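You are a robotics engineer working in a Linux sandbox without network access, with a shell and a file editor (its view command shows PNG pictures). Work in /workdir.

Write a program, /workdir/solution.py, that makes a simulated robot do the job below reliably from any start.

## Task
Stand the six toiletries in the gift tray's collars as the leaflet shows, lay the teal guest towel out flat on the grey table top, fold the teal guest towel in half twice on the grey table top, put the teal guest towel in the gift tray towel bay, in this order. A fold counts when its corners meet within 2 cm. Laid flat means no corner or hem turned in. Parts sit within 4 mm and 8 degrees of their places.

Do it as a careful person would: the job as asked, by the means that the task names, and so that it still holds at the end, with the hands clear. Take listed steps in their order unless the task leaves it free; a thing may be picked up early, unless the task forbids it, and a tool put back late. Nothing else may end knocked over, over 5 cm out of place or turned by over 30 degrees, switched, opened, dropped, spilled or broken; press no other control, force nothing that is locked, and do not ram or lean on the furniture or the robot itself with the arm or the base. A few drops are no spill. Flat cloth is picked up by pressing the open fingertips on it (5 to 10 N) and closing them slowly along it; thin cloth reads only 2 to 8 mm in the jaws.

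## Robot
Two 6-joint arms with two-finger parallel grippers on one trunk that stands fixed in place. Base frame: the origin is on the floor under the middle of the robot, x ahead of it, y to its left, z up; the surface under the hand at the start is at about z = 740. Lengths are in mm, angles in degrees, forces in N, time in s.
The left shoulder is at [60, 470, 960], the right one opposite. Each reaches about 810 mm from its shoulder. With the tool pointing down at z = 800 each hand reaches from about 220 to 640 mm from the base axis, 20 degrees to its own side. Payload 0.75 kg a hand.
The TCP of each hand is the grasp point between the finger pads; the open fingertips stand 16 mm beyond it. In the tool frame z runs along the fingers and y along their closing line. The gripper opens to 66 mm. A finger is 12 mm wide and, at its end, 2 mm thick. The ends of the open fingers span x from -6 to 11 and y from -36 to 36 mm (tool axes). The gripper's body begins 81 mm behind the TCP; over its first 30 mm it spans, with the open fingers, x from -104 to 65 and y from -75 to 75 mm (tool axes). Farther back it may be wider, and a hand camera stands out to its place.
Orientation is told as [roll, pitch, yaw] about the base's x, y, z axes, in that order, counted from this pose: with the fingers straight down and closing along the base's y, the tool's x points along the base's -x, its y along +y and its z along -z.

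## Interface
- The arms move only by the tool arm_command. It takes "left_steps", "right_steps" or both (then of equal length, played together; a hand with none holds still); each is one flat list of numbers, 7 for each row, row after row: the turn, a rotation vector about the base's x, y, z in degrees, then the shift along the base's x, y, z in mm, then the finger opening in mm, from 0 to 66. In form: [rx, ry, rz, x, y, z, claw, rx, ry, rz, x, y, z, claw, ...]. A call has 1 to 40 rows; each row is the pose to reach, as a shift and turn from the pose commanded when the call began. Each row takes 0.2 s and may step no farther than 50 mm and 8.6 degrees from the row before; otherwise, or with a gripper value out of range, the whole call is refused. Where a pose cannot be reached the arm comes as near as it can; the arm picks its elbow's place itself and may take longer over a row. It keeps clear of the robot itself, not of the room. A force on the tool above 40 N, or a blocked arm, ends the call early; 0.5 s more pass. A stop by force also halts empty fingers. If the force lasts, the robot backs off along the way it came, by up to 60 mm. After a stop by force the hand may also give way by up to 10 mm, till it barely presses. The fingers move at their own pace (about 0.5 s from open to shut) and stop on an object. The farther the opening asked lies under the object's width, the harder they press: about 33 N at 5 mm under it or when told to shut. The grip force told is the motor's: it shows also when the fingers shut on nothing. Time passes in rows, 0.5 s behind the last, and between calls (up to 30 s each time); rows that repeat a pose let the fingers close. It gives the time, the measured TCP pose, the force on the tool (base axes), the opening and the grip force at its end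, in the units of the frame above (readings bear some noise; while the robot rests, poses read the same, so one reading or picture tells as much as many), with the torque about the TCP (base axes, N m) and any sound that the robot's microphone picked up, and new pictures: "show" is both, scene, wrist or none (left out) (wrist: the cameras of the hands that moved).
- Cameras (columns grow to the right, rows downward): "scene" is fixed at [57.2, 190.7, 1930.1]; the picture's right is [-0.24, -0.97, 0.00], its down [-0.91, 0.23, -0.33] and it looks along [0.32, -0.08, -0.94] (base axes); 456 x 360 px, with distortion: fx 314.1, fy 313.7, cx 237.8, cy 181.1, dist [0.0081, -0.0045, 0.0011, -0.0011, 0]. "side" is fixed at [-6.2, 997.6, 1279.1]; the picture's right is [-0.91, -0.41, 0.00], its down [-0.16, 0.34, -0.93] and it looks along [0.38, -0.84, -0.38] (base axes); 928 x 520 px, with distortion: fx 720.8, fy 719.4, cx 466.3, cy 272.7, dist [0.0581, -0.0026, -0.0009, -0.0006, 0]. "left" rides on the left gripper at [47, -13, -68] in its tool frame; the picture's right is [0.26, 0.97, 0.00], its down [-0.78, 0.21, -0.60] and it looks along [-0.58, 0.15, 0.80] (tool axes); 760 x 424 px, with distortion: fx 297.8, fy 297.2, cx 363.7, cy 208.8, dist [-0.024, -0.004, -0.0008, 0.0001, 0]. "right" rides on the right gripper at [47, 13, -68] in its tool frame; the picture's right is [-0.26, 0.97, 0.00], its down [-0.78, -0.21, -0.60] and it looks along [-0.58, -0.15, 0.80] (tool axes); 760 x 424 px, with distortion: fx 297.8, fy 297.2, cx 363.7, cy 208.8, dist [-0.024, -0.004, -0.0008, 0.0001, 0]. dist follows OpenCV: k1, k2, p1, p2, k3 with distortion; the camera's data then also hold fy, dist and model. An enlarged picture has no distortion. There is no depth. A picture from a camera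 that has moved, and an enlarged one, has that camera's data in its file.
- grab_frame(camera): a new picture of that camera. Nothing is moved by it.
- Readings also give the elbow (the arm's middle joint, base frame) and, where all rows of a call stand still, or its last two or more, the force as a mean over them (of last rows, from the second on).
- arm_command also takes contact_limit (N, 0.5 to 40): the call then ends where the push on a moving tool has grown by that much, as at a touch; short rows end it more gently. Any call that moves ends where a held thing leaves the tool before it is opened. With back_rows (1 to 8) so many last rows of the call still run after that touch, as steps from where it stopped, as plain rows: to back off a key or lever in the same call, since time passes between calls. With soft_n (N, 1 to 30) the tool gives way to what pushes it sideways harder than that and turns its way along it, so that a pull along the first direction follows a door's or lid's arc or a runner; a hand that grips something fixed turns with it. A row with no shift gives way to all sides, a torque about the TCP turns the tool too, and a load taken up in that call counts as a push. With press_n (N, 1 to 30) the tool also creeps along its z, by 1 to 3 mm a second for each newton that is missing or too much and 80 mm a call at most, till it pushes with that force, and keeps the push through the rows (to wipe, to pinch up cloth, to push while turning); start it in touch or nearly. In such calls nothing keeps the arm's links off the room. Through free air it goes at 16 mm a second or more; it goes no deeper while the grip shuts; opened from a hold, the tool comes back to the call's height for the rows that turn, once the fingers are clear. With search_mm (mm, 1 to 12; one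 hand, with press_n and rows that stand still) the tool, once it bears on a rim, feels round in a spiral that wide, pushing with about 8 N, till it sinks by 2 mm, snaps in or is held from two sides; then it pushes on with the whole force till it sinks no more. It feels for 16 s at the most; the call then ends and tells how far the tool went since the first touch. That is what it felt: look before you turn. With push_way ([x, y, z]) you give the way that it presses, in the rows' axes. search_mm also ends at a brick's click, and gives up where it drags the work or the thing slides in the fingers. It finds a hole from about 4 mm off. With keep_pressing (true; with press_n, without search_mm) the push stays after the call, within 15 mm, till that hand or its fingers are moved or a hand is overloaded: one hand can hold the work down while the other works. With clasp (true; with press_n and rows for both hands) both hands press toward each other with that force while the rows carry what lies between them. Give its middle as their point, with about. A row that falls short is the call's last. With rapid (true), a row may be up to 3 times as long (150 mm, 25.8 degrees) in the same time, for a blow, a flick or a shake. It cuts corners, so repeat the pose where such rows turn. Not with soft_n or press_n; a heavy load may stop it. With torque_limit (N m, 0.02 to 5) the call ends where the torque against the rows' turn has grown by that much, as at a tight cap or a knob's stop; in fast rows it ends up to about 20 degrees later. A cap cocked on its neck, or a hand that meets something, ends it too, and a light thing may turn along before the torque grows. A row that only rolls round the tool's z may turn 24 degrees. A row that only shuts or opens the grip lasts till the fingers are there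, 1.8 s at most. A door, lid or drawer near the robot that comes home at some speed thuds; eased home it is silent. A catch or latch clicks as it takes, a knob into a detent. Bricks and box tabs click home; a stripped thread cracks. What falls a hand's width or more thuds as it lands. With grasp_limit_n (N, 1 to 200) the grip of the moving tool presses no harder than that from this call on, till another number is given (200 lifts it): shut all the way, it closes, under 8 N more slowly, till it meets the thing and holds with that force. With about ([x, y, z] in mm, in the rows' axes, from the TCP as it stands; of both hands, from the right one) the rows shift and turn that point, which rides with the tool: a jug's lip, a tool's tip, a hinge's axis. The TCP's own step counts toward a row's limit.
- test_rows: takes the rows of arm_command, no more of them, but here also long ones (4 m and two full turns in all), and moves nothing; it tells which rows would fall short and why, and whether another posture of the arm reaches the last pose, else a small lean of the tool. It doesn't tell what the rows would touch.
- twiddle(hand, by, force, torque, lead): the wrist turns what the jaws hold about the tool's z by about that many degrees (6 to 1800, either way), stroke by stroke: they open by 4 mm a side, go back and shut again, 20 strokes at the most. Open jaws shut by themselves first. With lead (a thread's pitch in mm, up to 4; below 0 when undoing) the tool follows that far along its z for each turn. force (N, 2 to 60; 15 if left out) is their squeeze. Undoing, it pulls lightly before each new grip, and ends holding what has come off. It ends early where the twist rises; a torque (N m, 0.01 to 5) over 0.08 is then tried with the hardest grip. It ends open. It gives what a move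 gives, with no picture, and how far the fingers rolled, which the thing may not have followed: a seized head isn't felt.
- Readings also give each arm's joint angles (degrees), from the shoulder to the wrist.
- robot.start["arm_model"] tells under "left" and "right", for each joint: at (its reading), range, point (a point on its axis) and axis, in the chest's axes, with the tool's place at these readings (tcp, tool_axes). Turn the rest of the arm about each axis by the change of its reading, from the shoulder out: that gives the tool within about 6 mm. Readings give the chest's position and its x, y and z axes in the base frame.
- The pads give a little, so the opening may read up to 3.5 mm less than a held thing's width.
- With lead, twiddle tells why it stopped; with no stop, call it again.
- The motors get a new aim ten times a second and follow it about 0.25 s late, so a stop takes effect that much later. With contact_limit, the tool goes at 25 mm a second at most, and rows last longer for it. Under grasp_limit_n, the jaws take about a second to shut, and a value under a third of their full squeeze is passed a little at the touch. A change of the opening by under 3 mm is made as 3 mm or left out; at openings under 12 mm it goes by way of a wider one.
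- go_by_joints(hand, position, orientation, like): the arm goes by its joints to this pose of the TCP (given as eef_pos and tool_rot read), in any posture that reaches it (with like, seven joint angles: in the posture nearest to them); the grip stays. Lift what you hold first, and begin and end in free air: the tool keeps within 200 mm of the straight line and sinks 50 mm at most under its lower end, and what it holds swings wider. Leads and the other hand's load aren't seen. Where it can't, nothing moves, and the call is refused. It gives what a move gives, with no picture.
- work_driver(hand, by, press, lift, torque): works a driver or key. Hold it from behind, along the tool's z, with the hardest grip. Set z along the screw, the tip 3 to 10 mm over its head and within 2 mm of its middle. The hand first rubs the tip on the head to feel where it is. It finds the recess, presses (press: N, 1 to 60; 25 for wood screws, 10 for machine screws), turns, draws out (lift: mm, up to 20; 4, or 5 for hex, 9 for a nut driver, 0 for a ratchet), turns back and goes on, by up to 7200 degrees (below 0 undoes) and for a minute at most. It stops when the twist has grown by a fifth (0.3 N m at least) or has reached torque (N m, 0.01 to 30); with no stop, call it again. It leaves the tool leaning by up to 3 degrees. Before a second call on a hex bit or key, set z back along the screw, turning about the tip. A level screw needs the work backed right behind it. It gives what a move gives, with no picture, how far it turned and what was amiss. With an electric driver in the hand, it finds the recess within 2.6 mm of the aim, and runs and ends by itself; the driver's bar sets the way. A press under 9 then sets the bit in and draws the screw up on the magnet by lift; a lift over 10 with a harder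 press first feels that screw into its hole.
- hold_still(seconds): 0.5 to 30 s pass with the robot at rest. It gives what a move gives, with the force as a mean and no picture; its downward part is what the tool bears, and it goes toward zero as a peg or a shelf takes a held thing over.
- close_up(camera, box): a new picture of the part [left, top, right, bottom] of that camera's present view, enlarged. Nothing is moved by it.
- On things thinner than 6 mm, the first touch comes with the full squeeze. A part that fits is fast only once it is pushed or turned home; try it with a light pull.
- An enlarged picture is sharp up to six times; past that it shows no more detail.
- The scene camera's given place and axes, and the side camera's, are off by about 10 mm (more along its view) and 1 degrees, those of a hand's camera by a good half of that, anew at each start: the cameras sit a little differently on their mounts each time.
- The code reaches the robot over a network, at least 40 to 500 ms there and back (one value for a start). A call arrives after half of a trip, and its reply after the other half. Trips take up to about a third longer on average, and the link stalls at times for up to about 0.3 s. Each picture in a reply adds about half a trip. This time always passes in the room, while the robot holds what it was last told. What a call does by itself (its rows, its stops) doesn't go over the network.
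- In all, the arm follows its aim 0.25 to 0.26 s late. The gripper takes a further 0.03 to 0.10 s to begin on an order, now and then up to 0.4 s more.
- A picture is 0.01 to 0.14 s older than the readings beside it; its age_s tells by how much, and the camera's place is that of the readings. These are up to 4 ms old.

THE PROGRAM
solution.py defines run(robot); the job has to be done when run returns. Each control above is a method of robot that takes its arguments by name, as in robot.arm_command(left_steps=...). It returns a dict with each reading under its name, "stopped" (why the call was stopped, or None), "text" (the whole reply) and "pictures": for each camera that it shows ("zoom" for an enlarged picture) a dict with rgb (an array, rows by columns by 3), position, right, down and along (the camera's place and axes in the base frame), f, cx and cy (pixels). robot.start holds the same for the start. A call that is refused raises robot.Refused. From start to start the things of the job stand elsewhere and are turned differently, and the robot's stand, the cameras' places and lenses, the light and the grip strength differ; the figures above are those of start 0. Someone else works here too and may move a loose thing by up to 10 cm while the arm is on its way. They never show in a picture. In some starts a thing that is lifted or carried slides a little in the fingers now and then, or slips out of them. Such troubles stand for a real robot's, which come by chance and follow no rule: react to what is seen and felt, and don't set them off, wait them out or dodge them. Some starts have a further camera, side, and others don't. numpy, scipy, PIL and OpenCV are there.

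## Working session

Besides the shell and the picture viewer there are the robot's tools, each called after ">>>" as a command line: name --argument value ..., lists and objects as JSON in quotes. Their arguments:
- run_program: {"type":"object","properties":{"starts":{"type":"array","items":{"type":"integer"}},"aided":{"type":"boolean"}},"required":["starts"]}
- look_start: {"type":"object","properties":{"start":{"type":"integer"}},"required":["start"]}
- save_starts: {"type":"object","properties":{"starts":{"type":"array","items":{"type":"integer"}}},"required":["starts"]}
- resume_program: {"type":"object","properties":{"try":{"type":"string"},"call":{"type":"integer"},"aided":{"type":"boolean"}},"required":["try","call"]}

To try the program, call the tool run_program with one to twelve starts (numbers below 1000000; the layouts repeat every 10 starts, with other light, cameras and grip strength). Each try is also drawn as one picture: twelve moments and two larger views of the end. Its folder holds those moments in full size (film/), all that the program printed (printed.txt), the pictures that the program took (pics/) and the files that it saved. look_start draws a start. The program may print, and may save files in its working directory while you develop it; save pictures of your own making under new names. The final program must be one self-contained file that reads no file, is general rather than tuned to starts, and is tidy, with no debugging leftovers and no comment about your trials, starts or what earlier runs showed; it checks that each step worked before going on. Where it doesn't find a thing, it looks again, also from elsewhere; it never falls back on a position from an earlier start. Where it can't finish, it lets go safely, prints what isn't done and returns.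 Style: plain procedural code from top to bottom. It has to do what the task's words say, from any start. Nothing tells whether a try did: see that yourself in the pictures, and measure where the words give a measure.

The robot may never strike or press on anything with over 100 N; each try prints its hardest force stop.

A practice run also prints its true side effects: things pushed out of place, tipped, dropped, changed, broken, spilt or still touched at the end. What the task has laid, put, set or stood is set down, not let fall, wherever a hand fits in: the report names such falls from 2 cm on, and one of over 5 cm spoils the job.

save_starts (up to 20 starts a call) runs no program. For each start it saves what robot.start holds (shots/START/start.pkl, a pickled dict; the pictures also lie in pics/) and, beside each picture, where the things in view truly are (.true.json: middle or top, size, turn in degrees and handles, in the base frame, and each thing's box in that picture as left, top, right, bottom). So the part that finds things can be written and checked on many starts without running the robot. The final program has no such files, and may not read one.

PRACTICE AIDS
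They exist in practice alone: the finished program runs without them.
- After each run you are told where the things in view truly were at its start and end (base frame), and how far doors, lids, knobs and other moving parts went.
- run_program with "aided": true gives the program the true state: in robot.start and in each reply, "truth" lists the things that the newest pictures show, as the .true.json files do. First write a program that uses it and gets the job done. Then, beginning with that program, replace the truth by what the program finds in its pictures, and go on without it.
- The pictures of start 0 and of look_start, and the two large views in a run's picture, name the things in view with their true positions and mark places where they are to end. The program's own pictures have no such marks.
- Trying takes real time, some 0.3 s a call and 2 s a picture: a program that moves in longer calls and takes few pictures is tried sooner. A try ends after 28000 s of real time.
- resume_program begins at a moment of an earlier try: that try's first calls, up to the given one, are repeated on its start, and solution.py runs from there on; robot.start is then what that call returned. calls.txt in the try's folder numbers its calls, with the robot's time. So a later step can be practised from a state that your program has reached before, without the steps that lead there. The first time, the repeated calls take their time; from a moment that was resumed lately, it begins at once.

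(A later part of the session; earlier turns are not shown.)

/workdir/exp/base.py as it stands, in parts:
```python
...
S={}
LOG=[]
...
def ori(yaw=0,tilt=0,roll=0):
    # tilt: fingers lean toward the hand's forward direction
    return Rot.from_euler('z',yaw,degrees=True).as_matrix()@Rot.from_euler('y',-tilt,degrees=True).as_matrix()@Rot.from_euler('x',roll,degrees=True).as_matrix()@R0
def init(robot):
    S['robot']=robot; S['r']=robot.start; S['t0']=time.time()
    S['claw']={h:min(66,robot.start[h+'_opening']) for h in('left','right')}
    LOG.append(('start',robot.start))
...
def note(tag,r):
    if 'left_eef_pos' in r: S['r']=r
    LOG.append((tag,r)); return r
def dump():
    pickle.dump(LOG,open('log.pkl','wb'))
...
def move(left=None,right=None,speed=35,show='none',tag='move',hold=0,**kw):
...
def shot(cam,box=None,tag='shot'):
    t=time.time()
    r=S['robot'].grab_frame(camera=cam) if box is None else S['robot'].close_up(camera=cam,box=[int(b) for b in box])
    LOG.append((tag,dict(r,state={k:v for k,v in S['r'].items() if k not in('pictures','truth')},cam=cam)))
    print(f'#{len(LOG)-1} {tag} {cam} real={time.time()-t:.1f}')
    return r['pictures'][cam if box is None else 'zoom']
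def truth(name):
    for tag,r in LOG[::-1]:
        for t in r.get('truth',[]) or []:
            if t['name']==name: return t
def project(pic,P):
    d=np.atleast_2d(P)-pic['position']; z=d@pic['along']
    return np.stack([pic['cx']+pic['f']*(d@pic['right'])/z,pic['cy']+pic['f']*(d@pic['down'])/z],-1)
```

```bash
cd /workdir; ls runs; cat runs/*4_start0/printed.txt | cut -c1-250
```

```text
002_start1
003_start0
004_start0
004_start4
004_start7
#1 move t=2.2 real=2.9 n=8 right pos=[ 205.1 -408.9 1006.8] err=[2.1 1.1 6.8] rerr=[ 0.3 -0.6  0.1] F=[2.0, 4.0, 2.9] open=66.1 grip=0.0 stop=None
#2 tray right real=1.5
#3 move t=3.4 real=1.7 n=3 right pos=[ 229.8 -410.4  930.9] err=[-3.2 -0.4  0.9] rerr=[ 0.3 -0.5  0. ] F=[0.4, 3.5, 3.9] open=66.1 grip=0.1 stop=None
#4 tray right real=1.3
#5 move t=4.9 real=1.8 n=4 right pos=[ 309.3 -409.6  994. ] err=[-3.7  0.4 -6. ] rerr=[-0.3  0.6  0.1] F=[-7.2, 0.1, -2.0] open=66.1 grip=0.0 stop=None
#6 tray right real=1.4
#7 move t=6.3 real=1.9 n=4 right pos=[ 346.3 -411.8  884.8] err=[ 3.3 -1.8  4.8] rerr=[ 0.3  0.4 -0.2] F=[3.8, -0.7, 1.1] open=66.1 grip=0.0 stop=None
#8 tray right real=1.6
#9 trayz right real=1.1
#10 move t=7.6 real=1.7 n=3 right pos=[ 339.2 -333.   876.3] err=[-3.8 -3.  -3.7] rerr=[-0.3  0.2 -0.3] F=[-6.7, -4.6, -0.4] open=66.1 grip=0.0 stop=None
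#11 tray right real=1.4
#12 move t=9.3 real=2.3 n=5 right pos=[ 346.6 -485.   879.3] err=[ 3.6  5.  -0.7] rerr=[0.4 0.1 0.3] F=[7.5, 0.1, -2.2] open=66.1 grip=0.1 stop=None
#13 tray right real=1.4
#14 move t=10.6 real=1.7 n=3 right pos=[ 399.  -413.9  880.7] err=[-4.  -3.9  0.7] rerr=[-0.2 -0.7  0.1] F=[-8.1, -0.9, 0.5] open=66.1 grip=0.0 stop=None
#15 tray right real=1.5
#16 trayz right real=1.1
#17 move t=12.7 real=2.8 n=7 right pos=[ 367.5 -505.7  898.3] err=[ 4.5  4.3 -1.7] rerr=[ 0.4  0.9 -0.1] F=[8.7, -0.1, -1.0] open=66.1 grip=0.0 stop=None
#18 tray right real=1.7
#19 move t=14.8 real=2.6 n=7 right pos=[ 459.4 -556.8  880.2] err=[-3.6  3.2  0.2] rerr=[1.  0.3 0. ] F=[-9.6, 2.9, 0.0] open=66.1 grip=0.1 stop=None
#20 tray right real=1.5
#21 move t=16.0 real=1.7 n=3 right pos=[ 467.4 -465.6  864.7] err=[ 4.4 -5.6  4.7] rerr=[ 0.3 -0.5  0.3] F=[1.2, -0.5, 3.4] open=66.1 grip=0.1 stop=None
#22 tray right real=1.5
#23 move t=17.4 real=2.0 n=4 right pos=[ 458.9 -361.7  855.7] err=[-4.1 -1.7 -4.3] rerr=[-0.6  0.5 -0.2] F=[-9.5, -3.1, 1.2] open=66.1 grip=0.0 stop=None
#24 tray right real=1.3
#25 move t=18.4 real=1.4 n=2 right pos=[ 461.6 -300.8  858.7] err=[-1.4 -0.8 -1.3] rerr=[-0.4  0.2  0.2] F=[-9.5, -4.0, 1.0] open=66.1 grip=0.0 stop=None
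#26 tray right real=1.8
#27 move t=19.9 real=2.0 n=4 right pos=[ 465.6 -405.   855. ] err=[ 2.6  5.  -5. ] rerr=[ 0.1  0.6 -0.2] F=[10.9, 2.9, -2.7] open=66.1 grip=0.2 stop=None
#28 tray right real=1.2
#29 trayz right real=1.0
#30 move t=21.4 real=1.7 n=4 right pos=[ 462.9 -509.4  859.6] err=[-0.1  0.6 -0.4] rerr=[ 0.8 -0.  -0.2] F=[7.7, -0.2, -4.0] open=66.1 grip=0.1 stop=None
#31 tray right real=1.3
#32 move t=25.6 real=6.0 n=18 right pos=[ 362.4 -316.9  901.6] err=[-0.6 -6.9  1.6] rerr=[-2.   3.4  0.5] F=[0.7, -0.8, -5.4] open=66.1 grip=0.0 stop=None
#33 tray right real=1.6
#34 move t=27.9 real=3.1 n=7 right pos=[ 443.7 -280.3  903.9] err=[ 0.7 -0.3  3.9] rerr=[-1.2 -0.7 -0.5] F=[-9.1, -5.6, 0.0] open=66.1 grip=0.1 stop=None
#35 tray right real=1.6
#36 move t=31.2 real=4.6 n=13 right pos=[ 345.5 -404.1  882.4] err=[2.5 5.9 2.4] rerr=[1.1 1.4 0.3] F=[8.6, 3.0, -1.1] open=66.1 grip=0.0 stop=None
#37 tray right real=1.9
#38 trayz right real=1.2
#39 move t=32.5 real=1.8 n=3 right pos=[ 303.  -412.5  852.1] err=[ 0.  -2.5  2.1] rerr=[ 0.   0.1 -0.2] F=[6.8, 0.6, -2.6] open=66.1 grip=0.2 stop=None
#40 tray right real=1.4
(1, 0, 0) [ 0.3  0.  -0.1] [0.0, -15.3, -0.2] [3.4, -1.7, 0.2]
(1, 0, 0) [ 0.3  0.  -0.1] [0.0, -15.3, -0.1] [0.0, 0.6, 0.1]
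(1, 0, 0) [ 0.3  0.  -0.1] [0.0, -15.3, -0.1] [0.8, 0.1, 0.3]
(1, 0, 0) [ 0.3  0.  -0.3] [0.0, -15.2, -0.1] [-4.2, -0.9, 1.7]
(-1, 0, 0) [ 0.4  0.1 -0.3] [0.0, -15.2, -0.1] [-3.9, -0.6, 2.4]
(-1, 0, 0) [ 0.2  0.1 -0.2] [0.1, -15.2, -0.1] [1.3, 1.1, -2.5]
(-1, 0, 0) [ 0.1  0.1 -0.2] [0.0, -15.2, -0.1] [4.5, 1.0, -3.6]
(-1, 0, 0) [0.1 0.1 0. ] [0.0, -15.2, -0.1] [6.9, 0.4, -1.5]
(-1, 0, 0) [-0.8  0.4 -0.5] [0.0, -15.1, -0.1] [8.8, 0.0, -2.5]
(-1, 0, 0) [-1.6  0.2  0.1] [0.0, -15.2, -0.1] [8.4, -1.0, -3.1]
(0, 1, 0) [-1.7  0.1  0. ] [0.0, -15.2, -0.1] [8.5, 0.1, -2.3]
(0, 1, 0) [-2.3  1.2 -0.7] [0.0, -15.2, -0.1] [5.1, 0.3, -0.5]
(0, 1, 0) [-2.9  2.5 -0.5] [0.0, -15.1, -0.1] [4.8, -0.8, -3.5]
(0, 1, 0) [-3.1  3.4 -0.6] [0.0, -15.2, -0.1] [3.3, -2.5, -1.3]
(0, 1, 0) [-3.5  4.3 -0.4] [0.0, -15.2, -0.1] [2.3, -2.7, -2.5]
(0, 1, 0) [-3.8  4.9 -0.7] [0.0, -15.2, -0.1] [2.0, -2.3, -2.3]
(0, -1, 0) [-3.8  4.9 -0.7] [0.0, -15.2, 0.0] [5.3, 1.4, -2.9]
(0, -1, 0) [-3.8  4.9 -0.7] [0.0, -15.2, 0.0] [1.1, 1.5, -2.6]
(0, -1, 0) [-3.9  5.  -0.7] [0.0, -15.1, 0.2] [3.8, 2.6, -2.7]
(0, -1, 0) [-3.9  3.9 -0.6] [-0.1, -15.1, 0.4] [4.2, 3.2, -2.5]
(0, -1, 0) [-3.9  3.5 -0.6] [-0.1, -15.1, 0.4] [5.8, 5.0, -2.3]
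(0, -1, 0) [-3.4  2.4 -0.2] [0.0, -15.1, 0.3] [6.3, 4.6, -3.0]
(0, 0, 1) [-3.5  2.3 -0.3] [0.0, -15.1, 0.3] [5.0, 4.9, -2.5]
(0, 0, 1) [-3.9  2.2  0.5] [0.0, -15.1, 0.3] [4.5, 4.3, -3.4]
(0, 0, 1) [-4.1  2.1  0.6] [0.0, -15.0, 0.3] [5.1, 3.8, -3.8]
(0, 0, 1) [-5.1  1.9  0.8] [-0.1, -14.8, 0.2] [2.3, 3.2, -5.0]
(0, 0, -1) [-5.1  1.9  0.9] [-0.1, -14.9, 0.2] [2.4, 2.7, -5.6]
(0, 0, -1) [-4.3  1.7  1.2] [0.0, -15.0, 0.2] [0.9, 2.2, -0.8]
(0, 0, -1) [-3.8  2.1  1.4] [0.1, -15.2, 0.2] [1.0, 1.0, 0.4]
(0, 0, -1) [-3.1  2.2  1.5] [0.2, -15.5, 0.2] [1.1, 2.7, 2.1]
(0, 0, -1) [-2.3  2.5  1.2] [0.2, -15.6, 0.4] [0.9, 1.8, 3.3]
(0, 0, -1) [-2.   2.5  0.1] [0.2, -15.7, 0.4] [1.0, 0.5, 3.7]
#73 move t=58.2 real=1.8 n=1 right pos=[ 301.4 -410.9  852.3] err= rerr= F=[2.3, 0.5, 3.6] open=44.9 grip=0.0 stop=None
#74 claw right real=1.6
#75 move t=59.6 real=1.6 n=1 right pos=[ 300.7 -409.6  851.9] err= rerr= F=[-1.1, 1.6, 3.0] open=24.9 grip=0.1 stop=None
#76 claw right real=1.2
#77 move t=61.0 real=1.8 n=1 right pos=[ 301.  -410.1  851.8] err= rerr= F=[1.7, 1.4, 3.8] open=0.0 grip=25.6 stop=None
#78 claw right real=1.3
#79 move t=63.1 real=2.5 n=1 right pos=[ 301.1 -411.2  851.7] err= rerr= F=[-1.7, -0.6, 0.1] open=65.8 grip=0.1 stop=None
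#80 claw right real=1.5
#81 move t=65.7 real=3.1 n=9 left pos=[269.4 422.8 875.3] err=[0.4 3.3 5.3] rerr=[ 0.7 -0.5  0.4] F=[3.1, -0.2, 0.9] open=66.1 grip=0.1 stop=None
#82 item left real=1.7
#83 itemz left real=1.1
#84 move t=67.1 real=1.5 n=3 left pos=[282.2 324.8 865.9] err=[-4.3  3.4 -4.1] rerr=[0.1 0.7 0.5] F=[-4.1, 3.7, 1.1] open=66.1 grip=0.0 stop=None
#85 item left real=1.3
#86 itemz left real=1.1
#87 move t=68.4 real=1.4 n=3 left pos=[347.3 267.5 869.1] err=[ 0.4  1.  -0.9] rerr=[ 0.3  0.2 -0. ] F=[-5.6, 4.4, -0.3] open=66.1 grip=0.2 stop=None
#88 item left real=1.3
#89 itemz left real=1.2
#90 move t=70.3 real=2.2 n=6 left pos=[503.7 172.8 866.1] err=[-2.7 -5.5 -3.9] rerr=[ 0.1  0.  -1.3] F=[-9.3, 6.0, 0.1] open=66.1 grip=0.1 stop=None
#91 item left real=1.4
#92 itemz left real=1.2
#93 move t=71.5 real=1.3 n=2 left pos=[491.5 225.2 863.5] err=[ 3.3 -0.5 -6.5] rerr=[0.2 0.8 0.3] F=[11.1, -6.2, -2.2] open=66.1 grip=0.1 stop=None
#94 item left real=1.6
#95 itemz left real=0.9
#96 move t=73.0 real=2.0 n=4 left pos=[598.  224.5 874.7] err=[-2.3 -0.4  4.7] rerr=[-0.  -0.5 -0.2] F=[-14.2, 7.2, 0.0] open=66.1 grip=0.1 stop=None
#97 item left real=1.3
#98 itemz left real=0.9
```

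```bash
cd /workdir; cat > mont.py <<'EOF'
import sys,cv2,numpy as np,glob
def mont(files,out,cols=3,w=600,label=True):
    ims=[]
    for f in files:
        im=cv2.imread(f) if isinstance(f,str) else f
        h=int(im.shape[0]*w/im.shape[1]); im=cv2.resize(im,(w,h),interpolation=cv2.INTER_AREA if w<im.shape[1] else cv2.INTER_CUBIC)
        if label and isinstance(f,str): cv2.putText(im,f.split('/')[1][:14]+' '+f.split('/')[-1][:-4],(3,14),0,0.45,(0,0,255),1)
        ims.append(im)
    H=max(i.shape[0] for i in ims)
    ims=[np.vstack([i,np.zeros((H-i.shape[0],w,3),np.uint8)]) for i in ims]
    while len(ims)%cols: ims.append(np.zeros((H,w,3),np.uint8))
    cv2.imwrite(out,np.vstack([np.hstack(ims[i:i+cols]) for i in range(0,len(ims),cols)]))
if __name__=='__main__':
    mont(sys.argv[4:],sys.argv[1],int(sys.argv[2]),int(sys.argv[3]))
EOF
python3 mont.py v/a.png 3 600 runs/004_start0/pics/0{82,83,85,86,88,89,91,92,94,95,97,98}_*.png; python3 mont.py v/b.png 3 600 runs/004_start0/pics/0{02,04,06,08,09,15,16,20,28,29,74,78}_*.png
```

```text
[ WARN:0@0.015] global loadsave.cpp:275 findDecoder imread_('runs/004_start0/pics/082_*.png'): can't open/read file: check file path/integrity
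Traceback (most recent call last):
  File "/workdir/mont.py", line 14, in <module>
    mont(sys.argv[4:],sys.argv[1],int(sys.argv[2]),int(sys.argv[3]))
    ~~~~^^^^^^^^^^^^^^^^^^^^^^^^^^^^^^^^^^^^^^^^^^^^^^^^^^^^^^^^^^^^
  File "/workdir/mont.py", line 6, in mont
    h=int(im.shape[0]*w/im.shape[1]); im=cv2.resize(im,(w,h),interpolation=cv2.INTER_AREA if w<im.shape[1] else cv2.INTER_CUBIC)
          ^^^^^^^^
AttributeError: 'NoneType' object has no attribute 'shape'
[ WARN:0@0.044] global loadsave.cpp:275 findDecoder imread_('runs/004_start0/pics/008_*.png'): can't open/read file: check file path/integrity
Traceback (most recent call last):
  File "/workdir/mont.py", line 14, in <module>
    mont(sys.argv[4:],sys.argv[1],int(sys.argv[2]),int(sys.argv[3]))
    ~~~~^^^^^^^^^^^^^^^^^^^^^^^^^^^^^^^^^^^^^^^^^^^^^^^^^^^^^^^^^^^^
  File "/workdir/mont.py", line 6, in mont
    h=int(im.shape[0]*w/im.shape[1]); im=cv2.resize(im,(w,h),interpolation=cv2.INTER_AREA if w<im.shape[1] else cv2.INTER_CUBIC)
          ^^^^^^^^
AttributeError: 'NoneType' object has no attribute 'shape'
```

View /workdir/v/a.png

```text
The path /workdir/v/a.png does not exist. Please provide a valid path.
```

View /workdir/v/b.png

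```text
The path /workdir/v/b.png does not exist. Please provide a valid path.
```

```bash
cd /workdir; ls runs/004_start0/pics/*.png | xargs -n1 basename | tr '\n' ' '; python3 mont.py v/a.png 3 600 $(ls runs/004_start0/pics/*.png | tail -12); python3 mont.py v/b.png 3 600 runs/004_start0/pics/0{01,02,03,04,05,08,09,11,15,16,24,26}_*.png
```

```text
000_left.png 000_right.png 000_scene.png 000_side.png 002_right.png 004_right.png 006_right.png 009_right.png 010_zoom.png 012_right.png 014_right.png 016_right.png 017_zoom.png 020_right.png 022_right.png 024_right.png 026_right.png 029_right.png 031_right.png 032_zoom.png 034_right.png 037_right.png 039_right.png 042_right.png 043_zoom.png 045_right.png 084_right.png 086_right.png 088_right.png 090_right.png 093_left.png 094_zoom.png 096_left.png 097_zoom.png 099_left.png 100_zoom.png 102_left.png 103_zoom.png 106_left.png 107_zoom.png 109_left.png 110_zoom.png [ WARN:0@0.008] global loadsave.cpp:275 findDecoder imread_('runs/004_start0/pics/001_*.png'): can't open/read file: check file path/integrity
Traceback (most recent call last):
  File "/workdir/mont.py", line 14, in <module>
    mont(sys.argv[4:],sys.argv[1],int(sys.argv[2]),int(sys.argv[3]))
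    ~~~~^^^^^^^^^^^^^^^^^^^^^^^^^^^^^^^^^^^^^^^^^^^^^^^^^^^^^^^^^^^^
  File "/workdir/mont.py", line 6, in mont
    h=int(im.shape[0]*w/im.shape[1]); im=cv2.resize(im,(w,h),interpolation=cv2.INTER_AREA if w<im.shape[1] else cv2.INTER_CUBIC)
          ^^^^^^^^
AttributeError: 'NoneType' object has no attribute 'shape'
```

View /workdir/v/a.png

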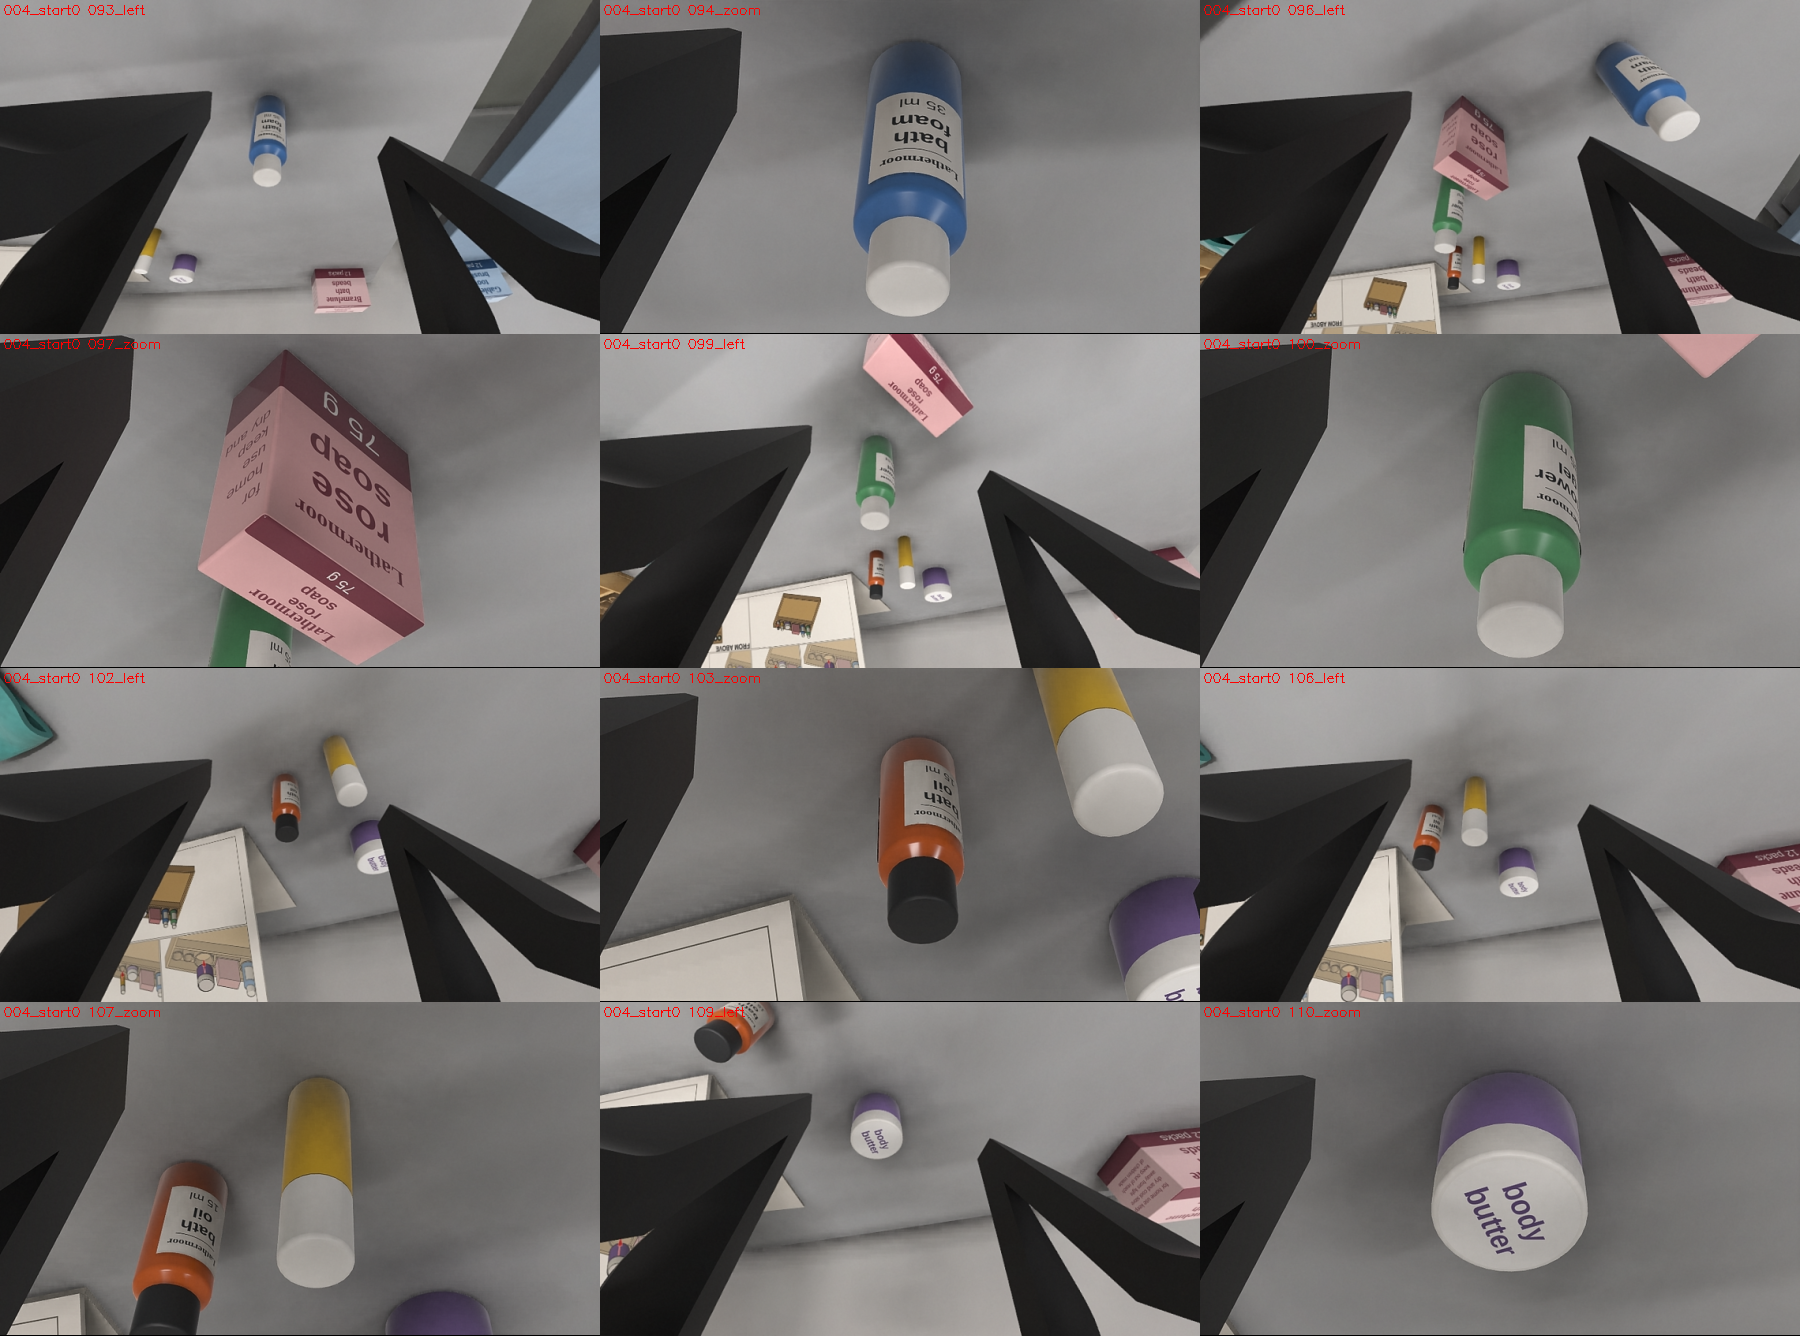

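View /workdir/v/b.png

```text
The path /workdir/v/b.png does not exist. Please provide a valid path.
```

```bash
cd /workdir; python3 mont.py v/b.png 3 520 runs/004_start0/pics/0{02,04,06,09,16,17,22,31,32,45,86,88}_*.png
```

```text
(no output)
```

View /workdir/v/b.png

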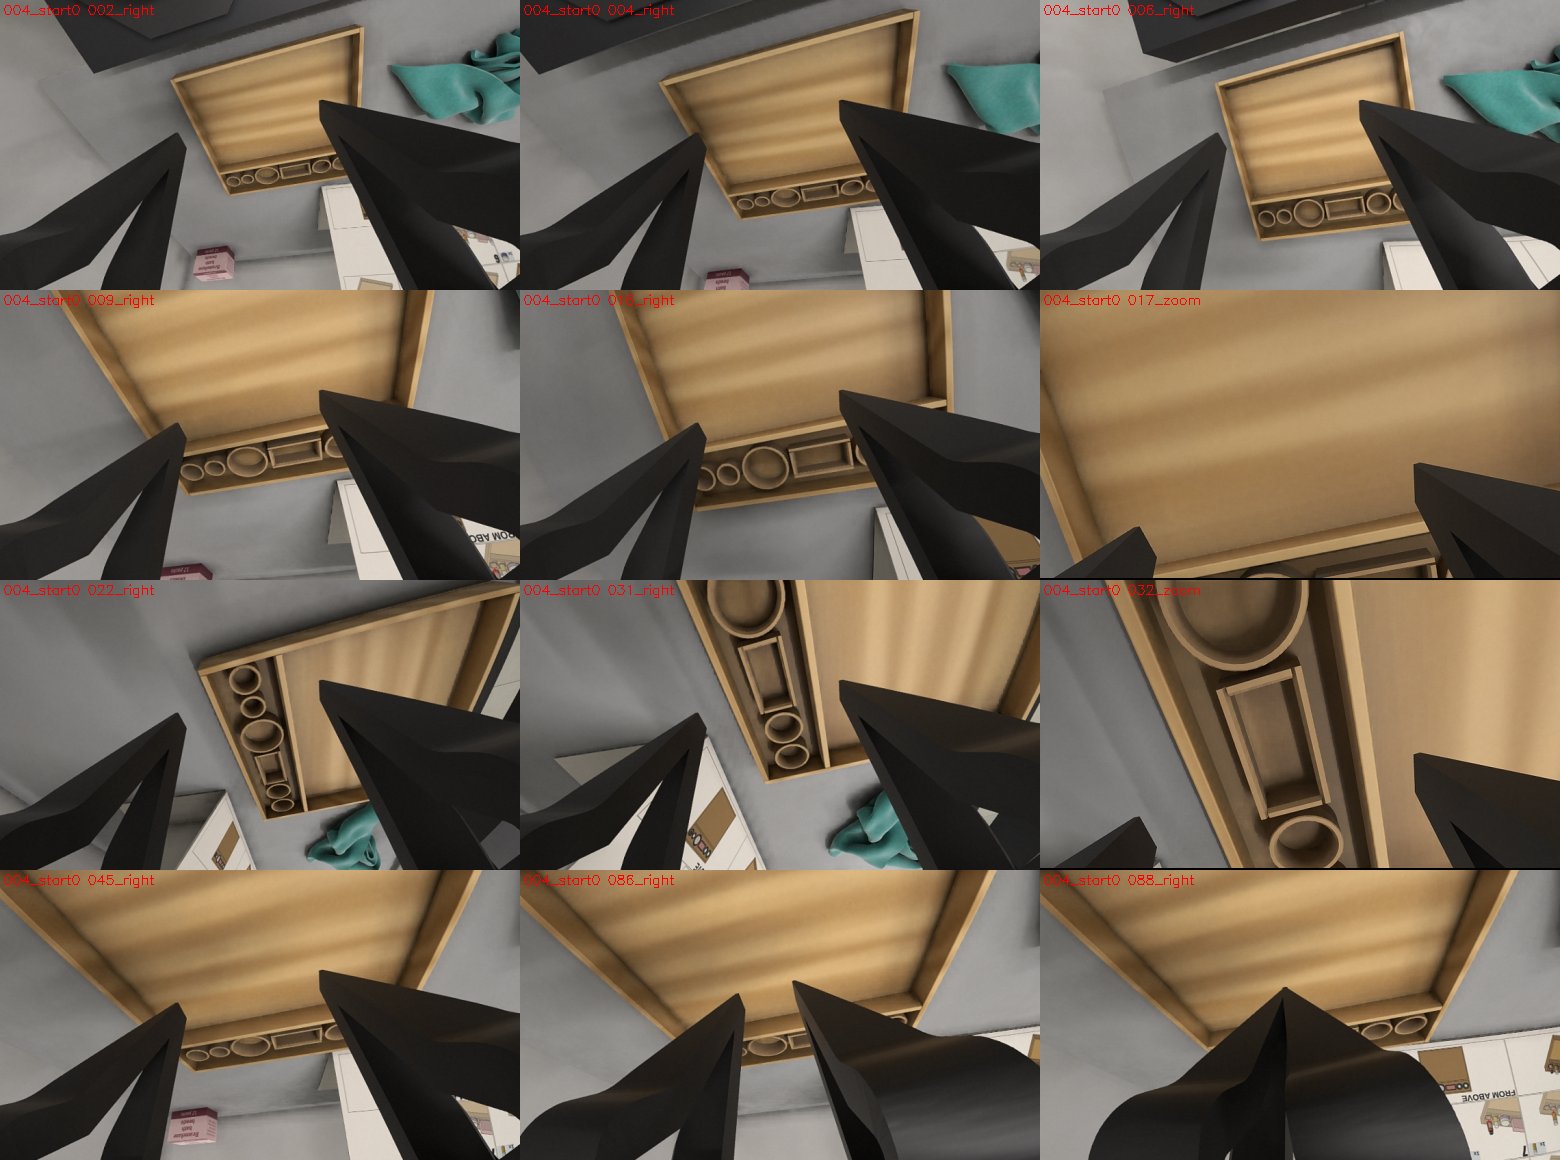

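```bash
cd /workdir; python3 - <<'EOF'
s=open('exp/base.py').read()
s=s.replace("LOG=[]\n","LOG=[]\ndef print(*a):\n    with open('log.txt','a') as f: f.write(' '.join(str(x) for x in a)+'\\n')\n")
s+='''
def towel_shot(c=None,half=260,cam='scene',tag='towel'):
    t=truth('teal guest towel')
    if c is None: c=t['centre']
    pic=S.get(cam+'pic') or LOG[0][1]['pictures'].get(cam)
    if pic is None:
        try: pic=shot(cam)
        except Exception: return
    S[cam+'pic']=pic
    a=project(pic,np.array(c,float))[0]; k=half*pic['f']/np.linalg.norm(np.array(c)-pic['position'])
    H,W=pic['rgb'].shape[:2]
    z=shot(cam,[max(0,a[0]-k),max(0,a[1]-k*.8),min(W,a[0]+k),min(H,a[1]+k*.8)],tag=tag)
    t=truth('teal guest towel'); print('   ',t['own_corners'],t['lies_open'],t['top_z'])
    return z
def pinch(h,p,yaw,opening=40,tilt=0,press=7):
    move(**{h:([p[0],p[1],800],ori(yaw,tilt),opening)})
    move(**{h:([p[0],p[1],770],ori(yaw,tilt))},speed=15)
    move(**{h:([p[0],p[1],770],ori(yaw,tilt))},speed=15)
    shot(h)
    r=note('press',S['robot'].arm_command(**{h+'_steps':[0,0,0,0,0,0,opening]*8},press_n=press))
    print('press',r[h+'_eef_pos'],r[h+'_ft_force'],r['stopped'],r['time'])
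    shot(h)
    rows=[]
    for o in list(np.linspace(opening,0,9))[1:]+[0,0]: rows+=[0,0,0,0,0,0,float(o)]
    r=note('close',S['robot'].arm_command(**{h+'_steps':rows},press_n=press))
    print('close',r[h+'_eef_pos'],r[h+'_ft_force'],r['stopped'],r[h+'_opening'],r[h+'_grip_force'],r['time'])
    S['claw'][h]=0
    shot(h)
'''
open('exp/base.py','w').write(s)
EOF
cat > exp/e2.py <<'EOF'
def run(robot):
    init(robot)
    move(left=([250,600,1050],ori(0)),right=([250,-600,1050],ori(0)))
    towel_shot(half=180)
    t=truth('teal guest towel'); c=np.array(t['own_corners'][2]); m=np.array(t['centre'])
    u=(m-c)[:2]; u/=np.linalg.norm(u)
    g=c[:2]+u*30
    yaw=np.degrees(np.arctan2(u[1],u[0]))
    pinch('right',g,yaw,opening=45)
    move(right=([g[0],g[1],860],None),speed=20); shot('right'); towel_shot(cam='side')
    X=m[0]-40
    move(right=([X,g[1]+60,1000],ori(yaw,20)),speed=25); towel_shot([X,g[1]+60,900],cam='side',half=330)
    move(right=([X,g[1]+60,1200],ori(yaw,45)),speed=25,hold=5); towel_shot([X,g[1]+60,1000],cam='side',half=380); shot('right')
    move(right=([X,g[1]+200,1200],ori(yaw,45)),speed=25,hold=5)
    move(right=([X,g[1]+150,1000],ori(yaw,20)),speed=25); towel_shot([X,g[1]+60,900],cam='side',half=330)
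    move(right=([X,g[1]-20,830],ori(yaw,20)),speed=25); towel_shot([X,g[1]+60,800],cam='side',half=330);towel_shot()
    move(right=([X,g[1]-20,780],None),speed=25)
    move(right=(None,None,45),hold=2)
    move(right=([X,g[1]-20,900],None),speed=25)
    move(right=([250,-600,1050],ori(0)))
    towel_shot()
    dump()
EOF
cat exp/base.py exp/e2.py > solution.py
```

```text
(no output)
```

>>> run_program --starts '[0,1]' --aided true

```text
start 0: the program ran to its end; ended at 39 s after 29 calls; force stops 0; side effects: none; picture: runs/005_start0/film.png
truly, at the start (base frame, mm): small shower gel bottle middle [404.0, 226.0, 783.0], turned 6.0 degrees; small bath foam bottle middle [337.0, 403.0, 783.0], turned -108.0 degrees; rose soap carton middle [345.0, 283.0, 775.0], turned -160.0 degrees; body butter jar middle [664.0, 196.0, 760.0], turned 5.0 degrees; lip balm stick middle [549.0, 191.0, 773.0], turned -90.0 degrees; bath oil vial middle [565.0, 140.0, 772.0], turned -149.0 degrees; teal guest towel middle [350.0, -66.0, 762.0], its own corners [[333.0, 12.0, 743.0], [299.0, -99.0, 747.0], [292.0, -217.0, 749.0], [383.0, 17.0, 746.0]], 25% lying open; grey table top top [528.0, -100.0, 740.0], turned 90.0 degrees; gift tray towel bay top [328.0, -410.0, 746.0], turned 90.0 degrees; gift tray middle [363.0, -410.0, 755.0], turned -90.0 degrees; gift set leaflet middle [665.0, -140.0, 873.0], turned -96.0 degrees; folded orange t-shirt middle [369.0, 1030.0, 791.0], turned -90.0 degrees; folded orange t-shirt middle [370.0, 1025.0, 771.0], turned -89.0 degrees; folded orange t-shirt middle [368.0, 1032.0, 750.0], turned -91.0 degrees
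truly, at the end (base frame, mm): small shower gel bottle middle [404.0, 226.0, 783.0], turned 6.0 degrees; small bath foam bottle middle [337.0, 403.0, 783.0], turned -108.0 degrees; rose soap carton middle [345.0, 283.0, 775.0], turned -160.0 degrees; body butter jar middle [664.0, 196.0, 760.0], turned 5.0 degrees; lip balm stick middle [549.0, 191.0, 773.0], turned -90.0 degrees; bath oil vial middle [565.0, 140.0, 772.0], turned -149.0 degrees; teal guest towel middle [319.0, -66.0, 763.0], its own corners [[331.0, 17.0, 743.0], [233.0, -18.0, 743.0], [333.0, -251.0, 759.0], [352.0, 2.0, 791.0]], 30% lying open; grey table top top [528.0, -100.0, 740.0], turned 90.0 degrees; gift tray towel bay top [328.0, -410.0, 746.0], turned 90.0 degrees; gift tray middle [363.0, -410.0, 755.0], turned -90.0 degrees

start 1: the program ran to its end; ended at 34 s after 29 calls; force stops 0; side effects: none; picture: runs/005_start1/film.png
truly, at the start (base frame, mm): small shower gel bottle middle [383.0, 390.0, 783.0], turned 75.0 degrees; small bath foam bottle middle [301.0, 250.0, 783.0], turned -65.0 degrees; rose soap carton middle [551.0, 297.0, 775.0], turned 161.0 degrees; body butter jar middle [328.0, 551.0, 760.0], turned -42.0 degrees; lip balm stick middle [395.0, 243.0, 773.0], turned -49.0 degrees; bath oil vial middle [421.0, 338.0, 772.0], turned -77.0 degrees; teal guest towel middle [494.0, 59.0, 763.0], its own corners [[453.0, 135.0, 743.0], [442.0, 30.0, 743.0], [499.0, -85.0, 743.0], [501.0, 133.0, 751.0]], 22% lying open; grey table top top [578.0, 50.0, 740.0], turned 90.0 degrees; gift tray towel bay top [378.0, -260.0, 746.0], turned 90.0 degrees; gift tray middle [413.0, -260.0, 755.0], turned -90.0 degrees
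truly, at the end (base frame, mm): small shower gel bottle middle [383.0, 390.0, 783.0], turned 75.0 degrees; small bath foam bottle middle [301.0, 250.0, 783.0], turned -65.0 degrees; rose soap carton middle [551.0, 297.0, 775.0], turned 161.0 degrees; body butter jar middle [328.0, 551.0, 760.0], turned -42.0 degrees; lip balm stick middle [395.0, 243.0, 773.0], turned -49.0 degrees; bath oil vial middle [421.0, 338.0, 772.0], turned -77.0 degrees; teal guest towel middle [456.0, 28.0, 760.0], its own corners [[459.0, 131.0, 745.0], [415.0, 49.0, 743.0], [355.0, -111.0, 746.0], [509.0, 107.0, 762.0]], 27% lying open; grey table top top [578.0, 50.0, 740.0], turned 90.0 degrees; gift tray towel bay top [378.0, -260.0, 746.0], turned 90.0 degrees
```

```bash
cd /workdir; grep -v "shot\|towel" runs/005_start0/log.txt | cut -c1-200;  python3 mont.py v/a.png 4 450 $(ls runs/005_start0/pics/*.png | tail -n +5); python3 mont.py v/b.png 4 450 $(ls runs/005_start1/pics/*.png | tail -n +5)
```

```text
#1 move t=2.8 real=2.2 n=11 left pos=[ 251.9  603.  1052.4] err=[1.9 3.  2.4] rerr=[ 0.2 -0.3  0.3] F=[3.8, 5.5, 3.3] open=66.1 grip=0.0 stop=None
#1 move t=2.8 real=2.2 n=11 right pos=[ 250.5 -598.5 1054.1] err=[0.5 1.5 4.1] rerr=[ 1.1 -0.2 -0.2] F=[0.5, 0.3, -0.7] open=66.1 grip=0.0 stop=None
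    [[333.0, 12.0, 743.0], [299.0, -99.0, 747.0], [292.0, -217.0, 749.0], [383.0, 17.0, 746.0]] 0.25 799.0
#3 move t=6.2 real=4.0 n=14 right pos=[ 298.4 -197.7  799.8] err=[-4.4 -8.7 -0.2] rerr=[-0.3  0.1 -0.4] F=[-4.7, -4.9, 2.7] open=44.9 grip=0.1 stop=None
#4 move t=7.4 real=2.4 n=3 right pos=[ 303.6 -188.7  769.8] err=[ 0.8  0.3 -0.2] rerr=[0.  0.1 0.2] F=[-4.6, -6.6, 2.5] open=44.9 grip=0.1 stop=None
#5 move t=8.3 real=1.9 n=1 right pos=[ 304.  -187.2  769.5] err=[ 1.2  1.8 -0.5] rerr=[ 0.1 -0.4  0. ] F=[-1.7, -3.6, 2.1] open=44.9 grip=0.0 stop=None
press [304.5, -187.0, 755.3] [-6.6, -7.6, 16.4] None 10.6
close [304.8, -185.8, 755.4] [-3.9, -5.2, 11.7] None 8.4 26.7 16.0
#11 move t=17.9 real=5.4 n=6 right pos=[ 299.3 -191.   846.7] err=[ -3.5  -2.  -13.3] rerr= F=[-0.6, 0.0, -5.7] open=8.1 grip=26.9 stop=None
    [[334.0, 11.0, 743.0], [296.0, -97.0, 748.0], [292.0, -219.0, 845.0], [384.0, 16.0, 746.0]] 0.24 862.0
#14 move t=20.0 real=6.7 n=7 right pos=[ 314.8 -127.2  996.6] err=[ 4.8  1.8 -3.4] rerr=[-0.7  0.4 -0.5] F=[1.0, 0.0, -6.2] open=8.1 grip=26.6 stop=None
    [[340.0, 5.0, 743.0], [253.0, -80.0, 746.0], [307.0, -151.0, 992.0], [356.0, -28.0, 774.0]] 0.16 1011.0
#16 move t=23.4 real=12.4 n=9 right pos=[ 310.7 -120.4 1200.2] err=[0.7 8.6 0.2] rerr=[ 0.1 -0.6  0.2] F=[-1.5, 0.3, -6.6] open=7.2 grip=23.8 stop=None
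    [[334.0, -116.0, 769.0], [251.0, -142.0, 895.0], [310.0, -132.0, 1206.0], [363.0, -35.0, 954.0]] 0.1 1210.0
#19 move t=26.4 real=10.3 n=6 right pos=[ 312.2    6.1 1204.6] err=[ 2.2 -4.9  4.6] rerr=[ 0.7 -0.4 -0.6] F=[-6.0, -11.5, -10.1] open=7.5 grip=23.9 stop=None
#20 move t=28.7 real=9.0 n=9 right pos=[ 304.2  -36.9 1009.5] err=[-5.8  2.1  9.5] rerr=[ 1.  -0.6  0.7] F=[0.2, 0.1, 2.3] open=7.5 grip=24.0 stop=None
    [[330.0, 18.0, 743.0], [235.0, -13.0, 743.0], [305.0, -45.0, 1021.0], [359.0, 29.0, 783.0]] 0.14 1021.0
#22 move t=31.4 real=10.0 n=10 right pos=[ 311.1 -209.5  833.2] err=[ 1.1 -0.5  3.2] rerr=[ 0.2 -0.2 -0.1] F=[1.2, 2.3, 4.2] open=7.2 grip=23.6 stop=None
    [[331.0, 17.0, 743.0], [233.0, -18.0, 743.0], [308.0, -213.0, 844.0], [352.0, 3.0, 790.0]] 0.27 845.0
    [[331.0, 17.0, 743.0], [233.0, -18.0, 743.0], [308.0, -213.0, 844.0], [352.0, 3.0, 790.0]] 0.27 845.0
#25 move t=33.1 real=5.9 n=3 right pos=[ 310.4 -210.6  779.4] err=[ 0.4 -1.6 -0.6] rerr= F=[1.0, 0.6, 2.7] open=7.2 grip=24.6 stop=None
#26 move t=34.5 real=4.7 n=1 right pos=[ 309.2 -210.2  778.6] err= rerr= F=[-0.3, 0.8, 4.0] open=45.2 grip=0.2 stop=None
#27 move t=36.0 real=3.5 n=5 right pos=[ 306.4 -212.7  888.3] err=[ -3.6  -3.7 -11.7] rerr= F=[0.0, 0.4, -6.7] open=45.2 grip=0.0 stop=None
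#28 move t=39.2 real=2.5 n=13 right pos=[ 253.5 -593.6 1057.8] err=[3.5 6.4 7.8] rerr=[-0.3 -1.1  0.2] F=[-3.6, 4.2, -5.5] open=45.2 grip=0.0 stop=None
    [[331.0, 17.0, 743.0], [233.0, -18.0, 743.0], [333.0, -251.0, 759.0], [352.0, 2.0, 791.0]] 0.3 814.0
```

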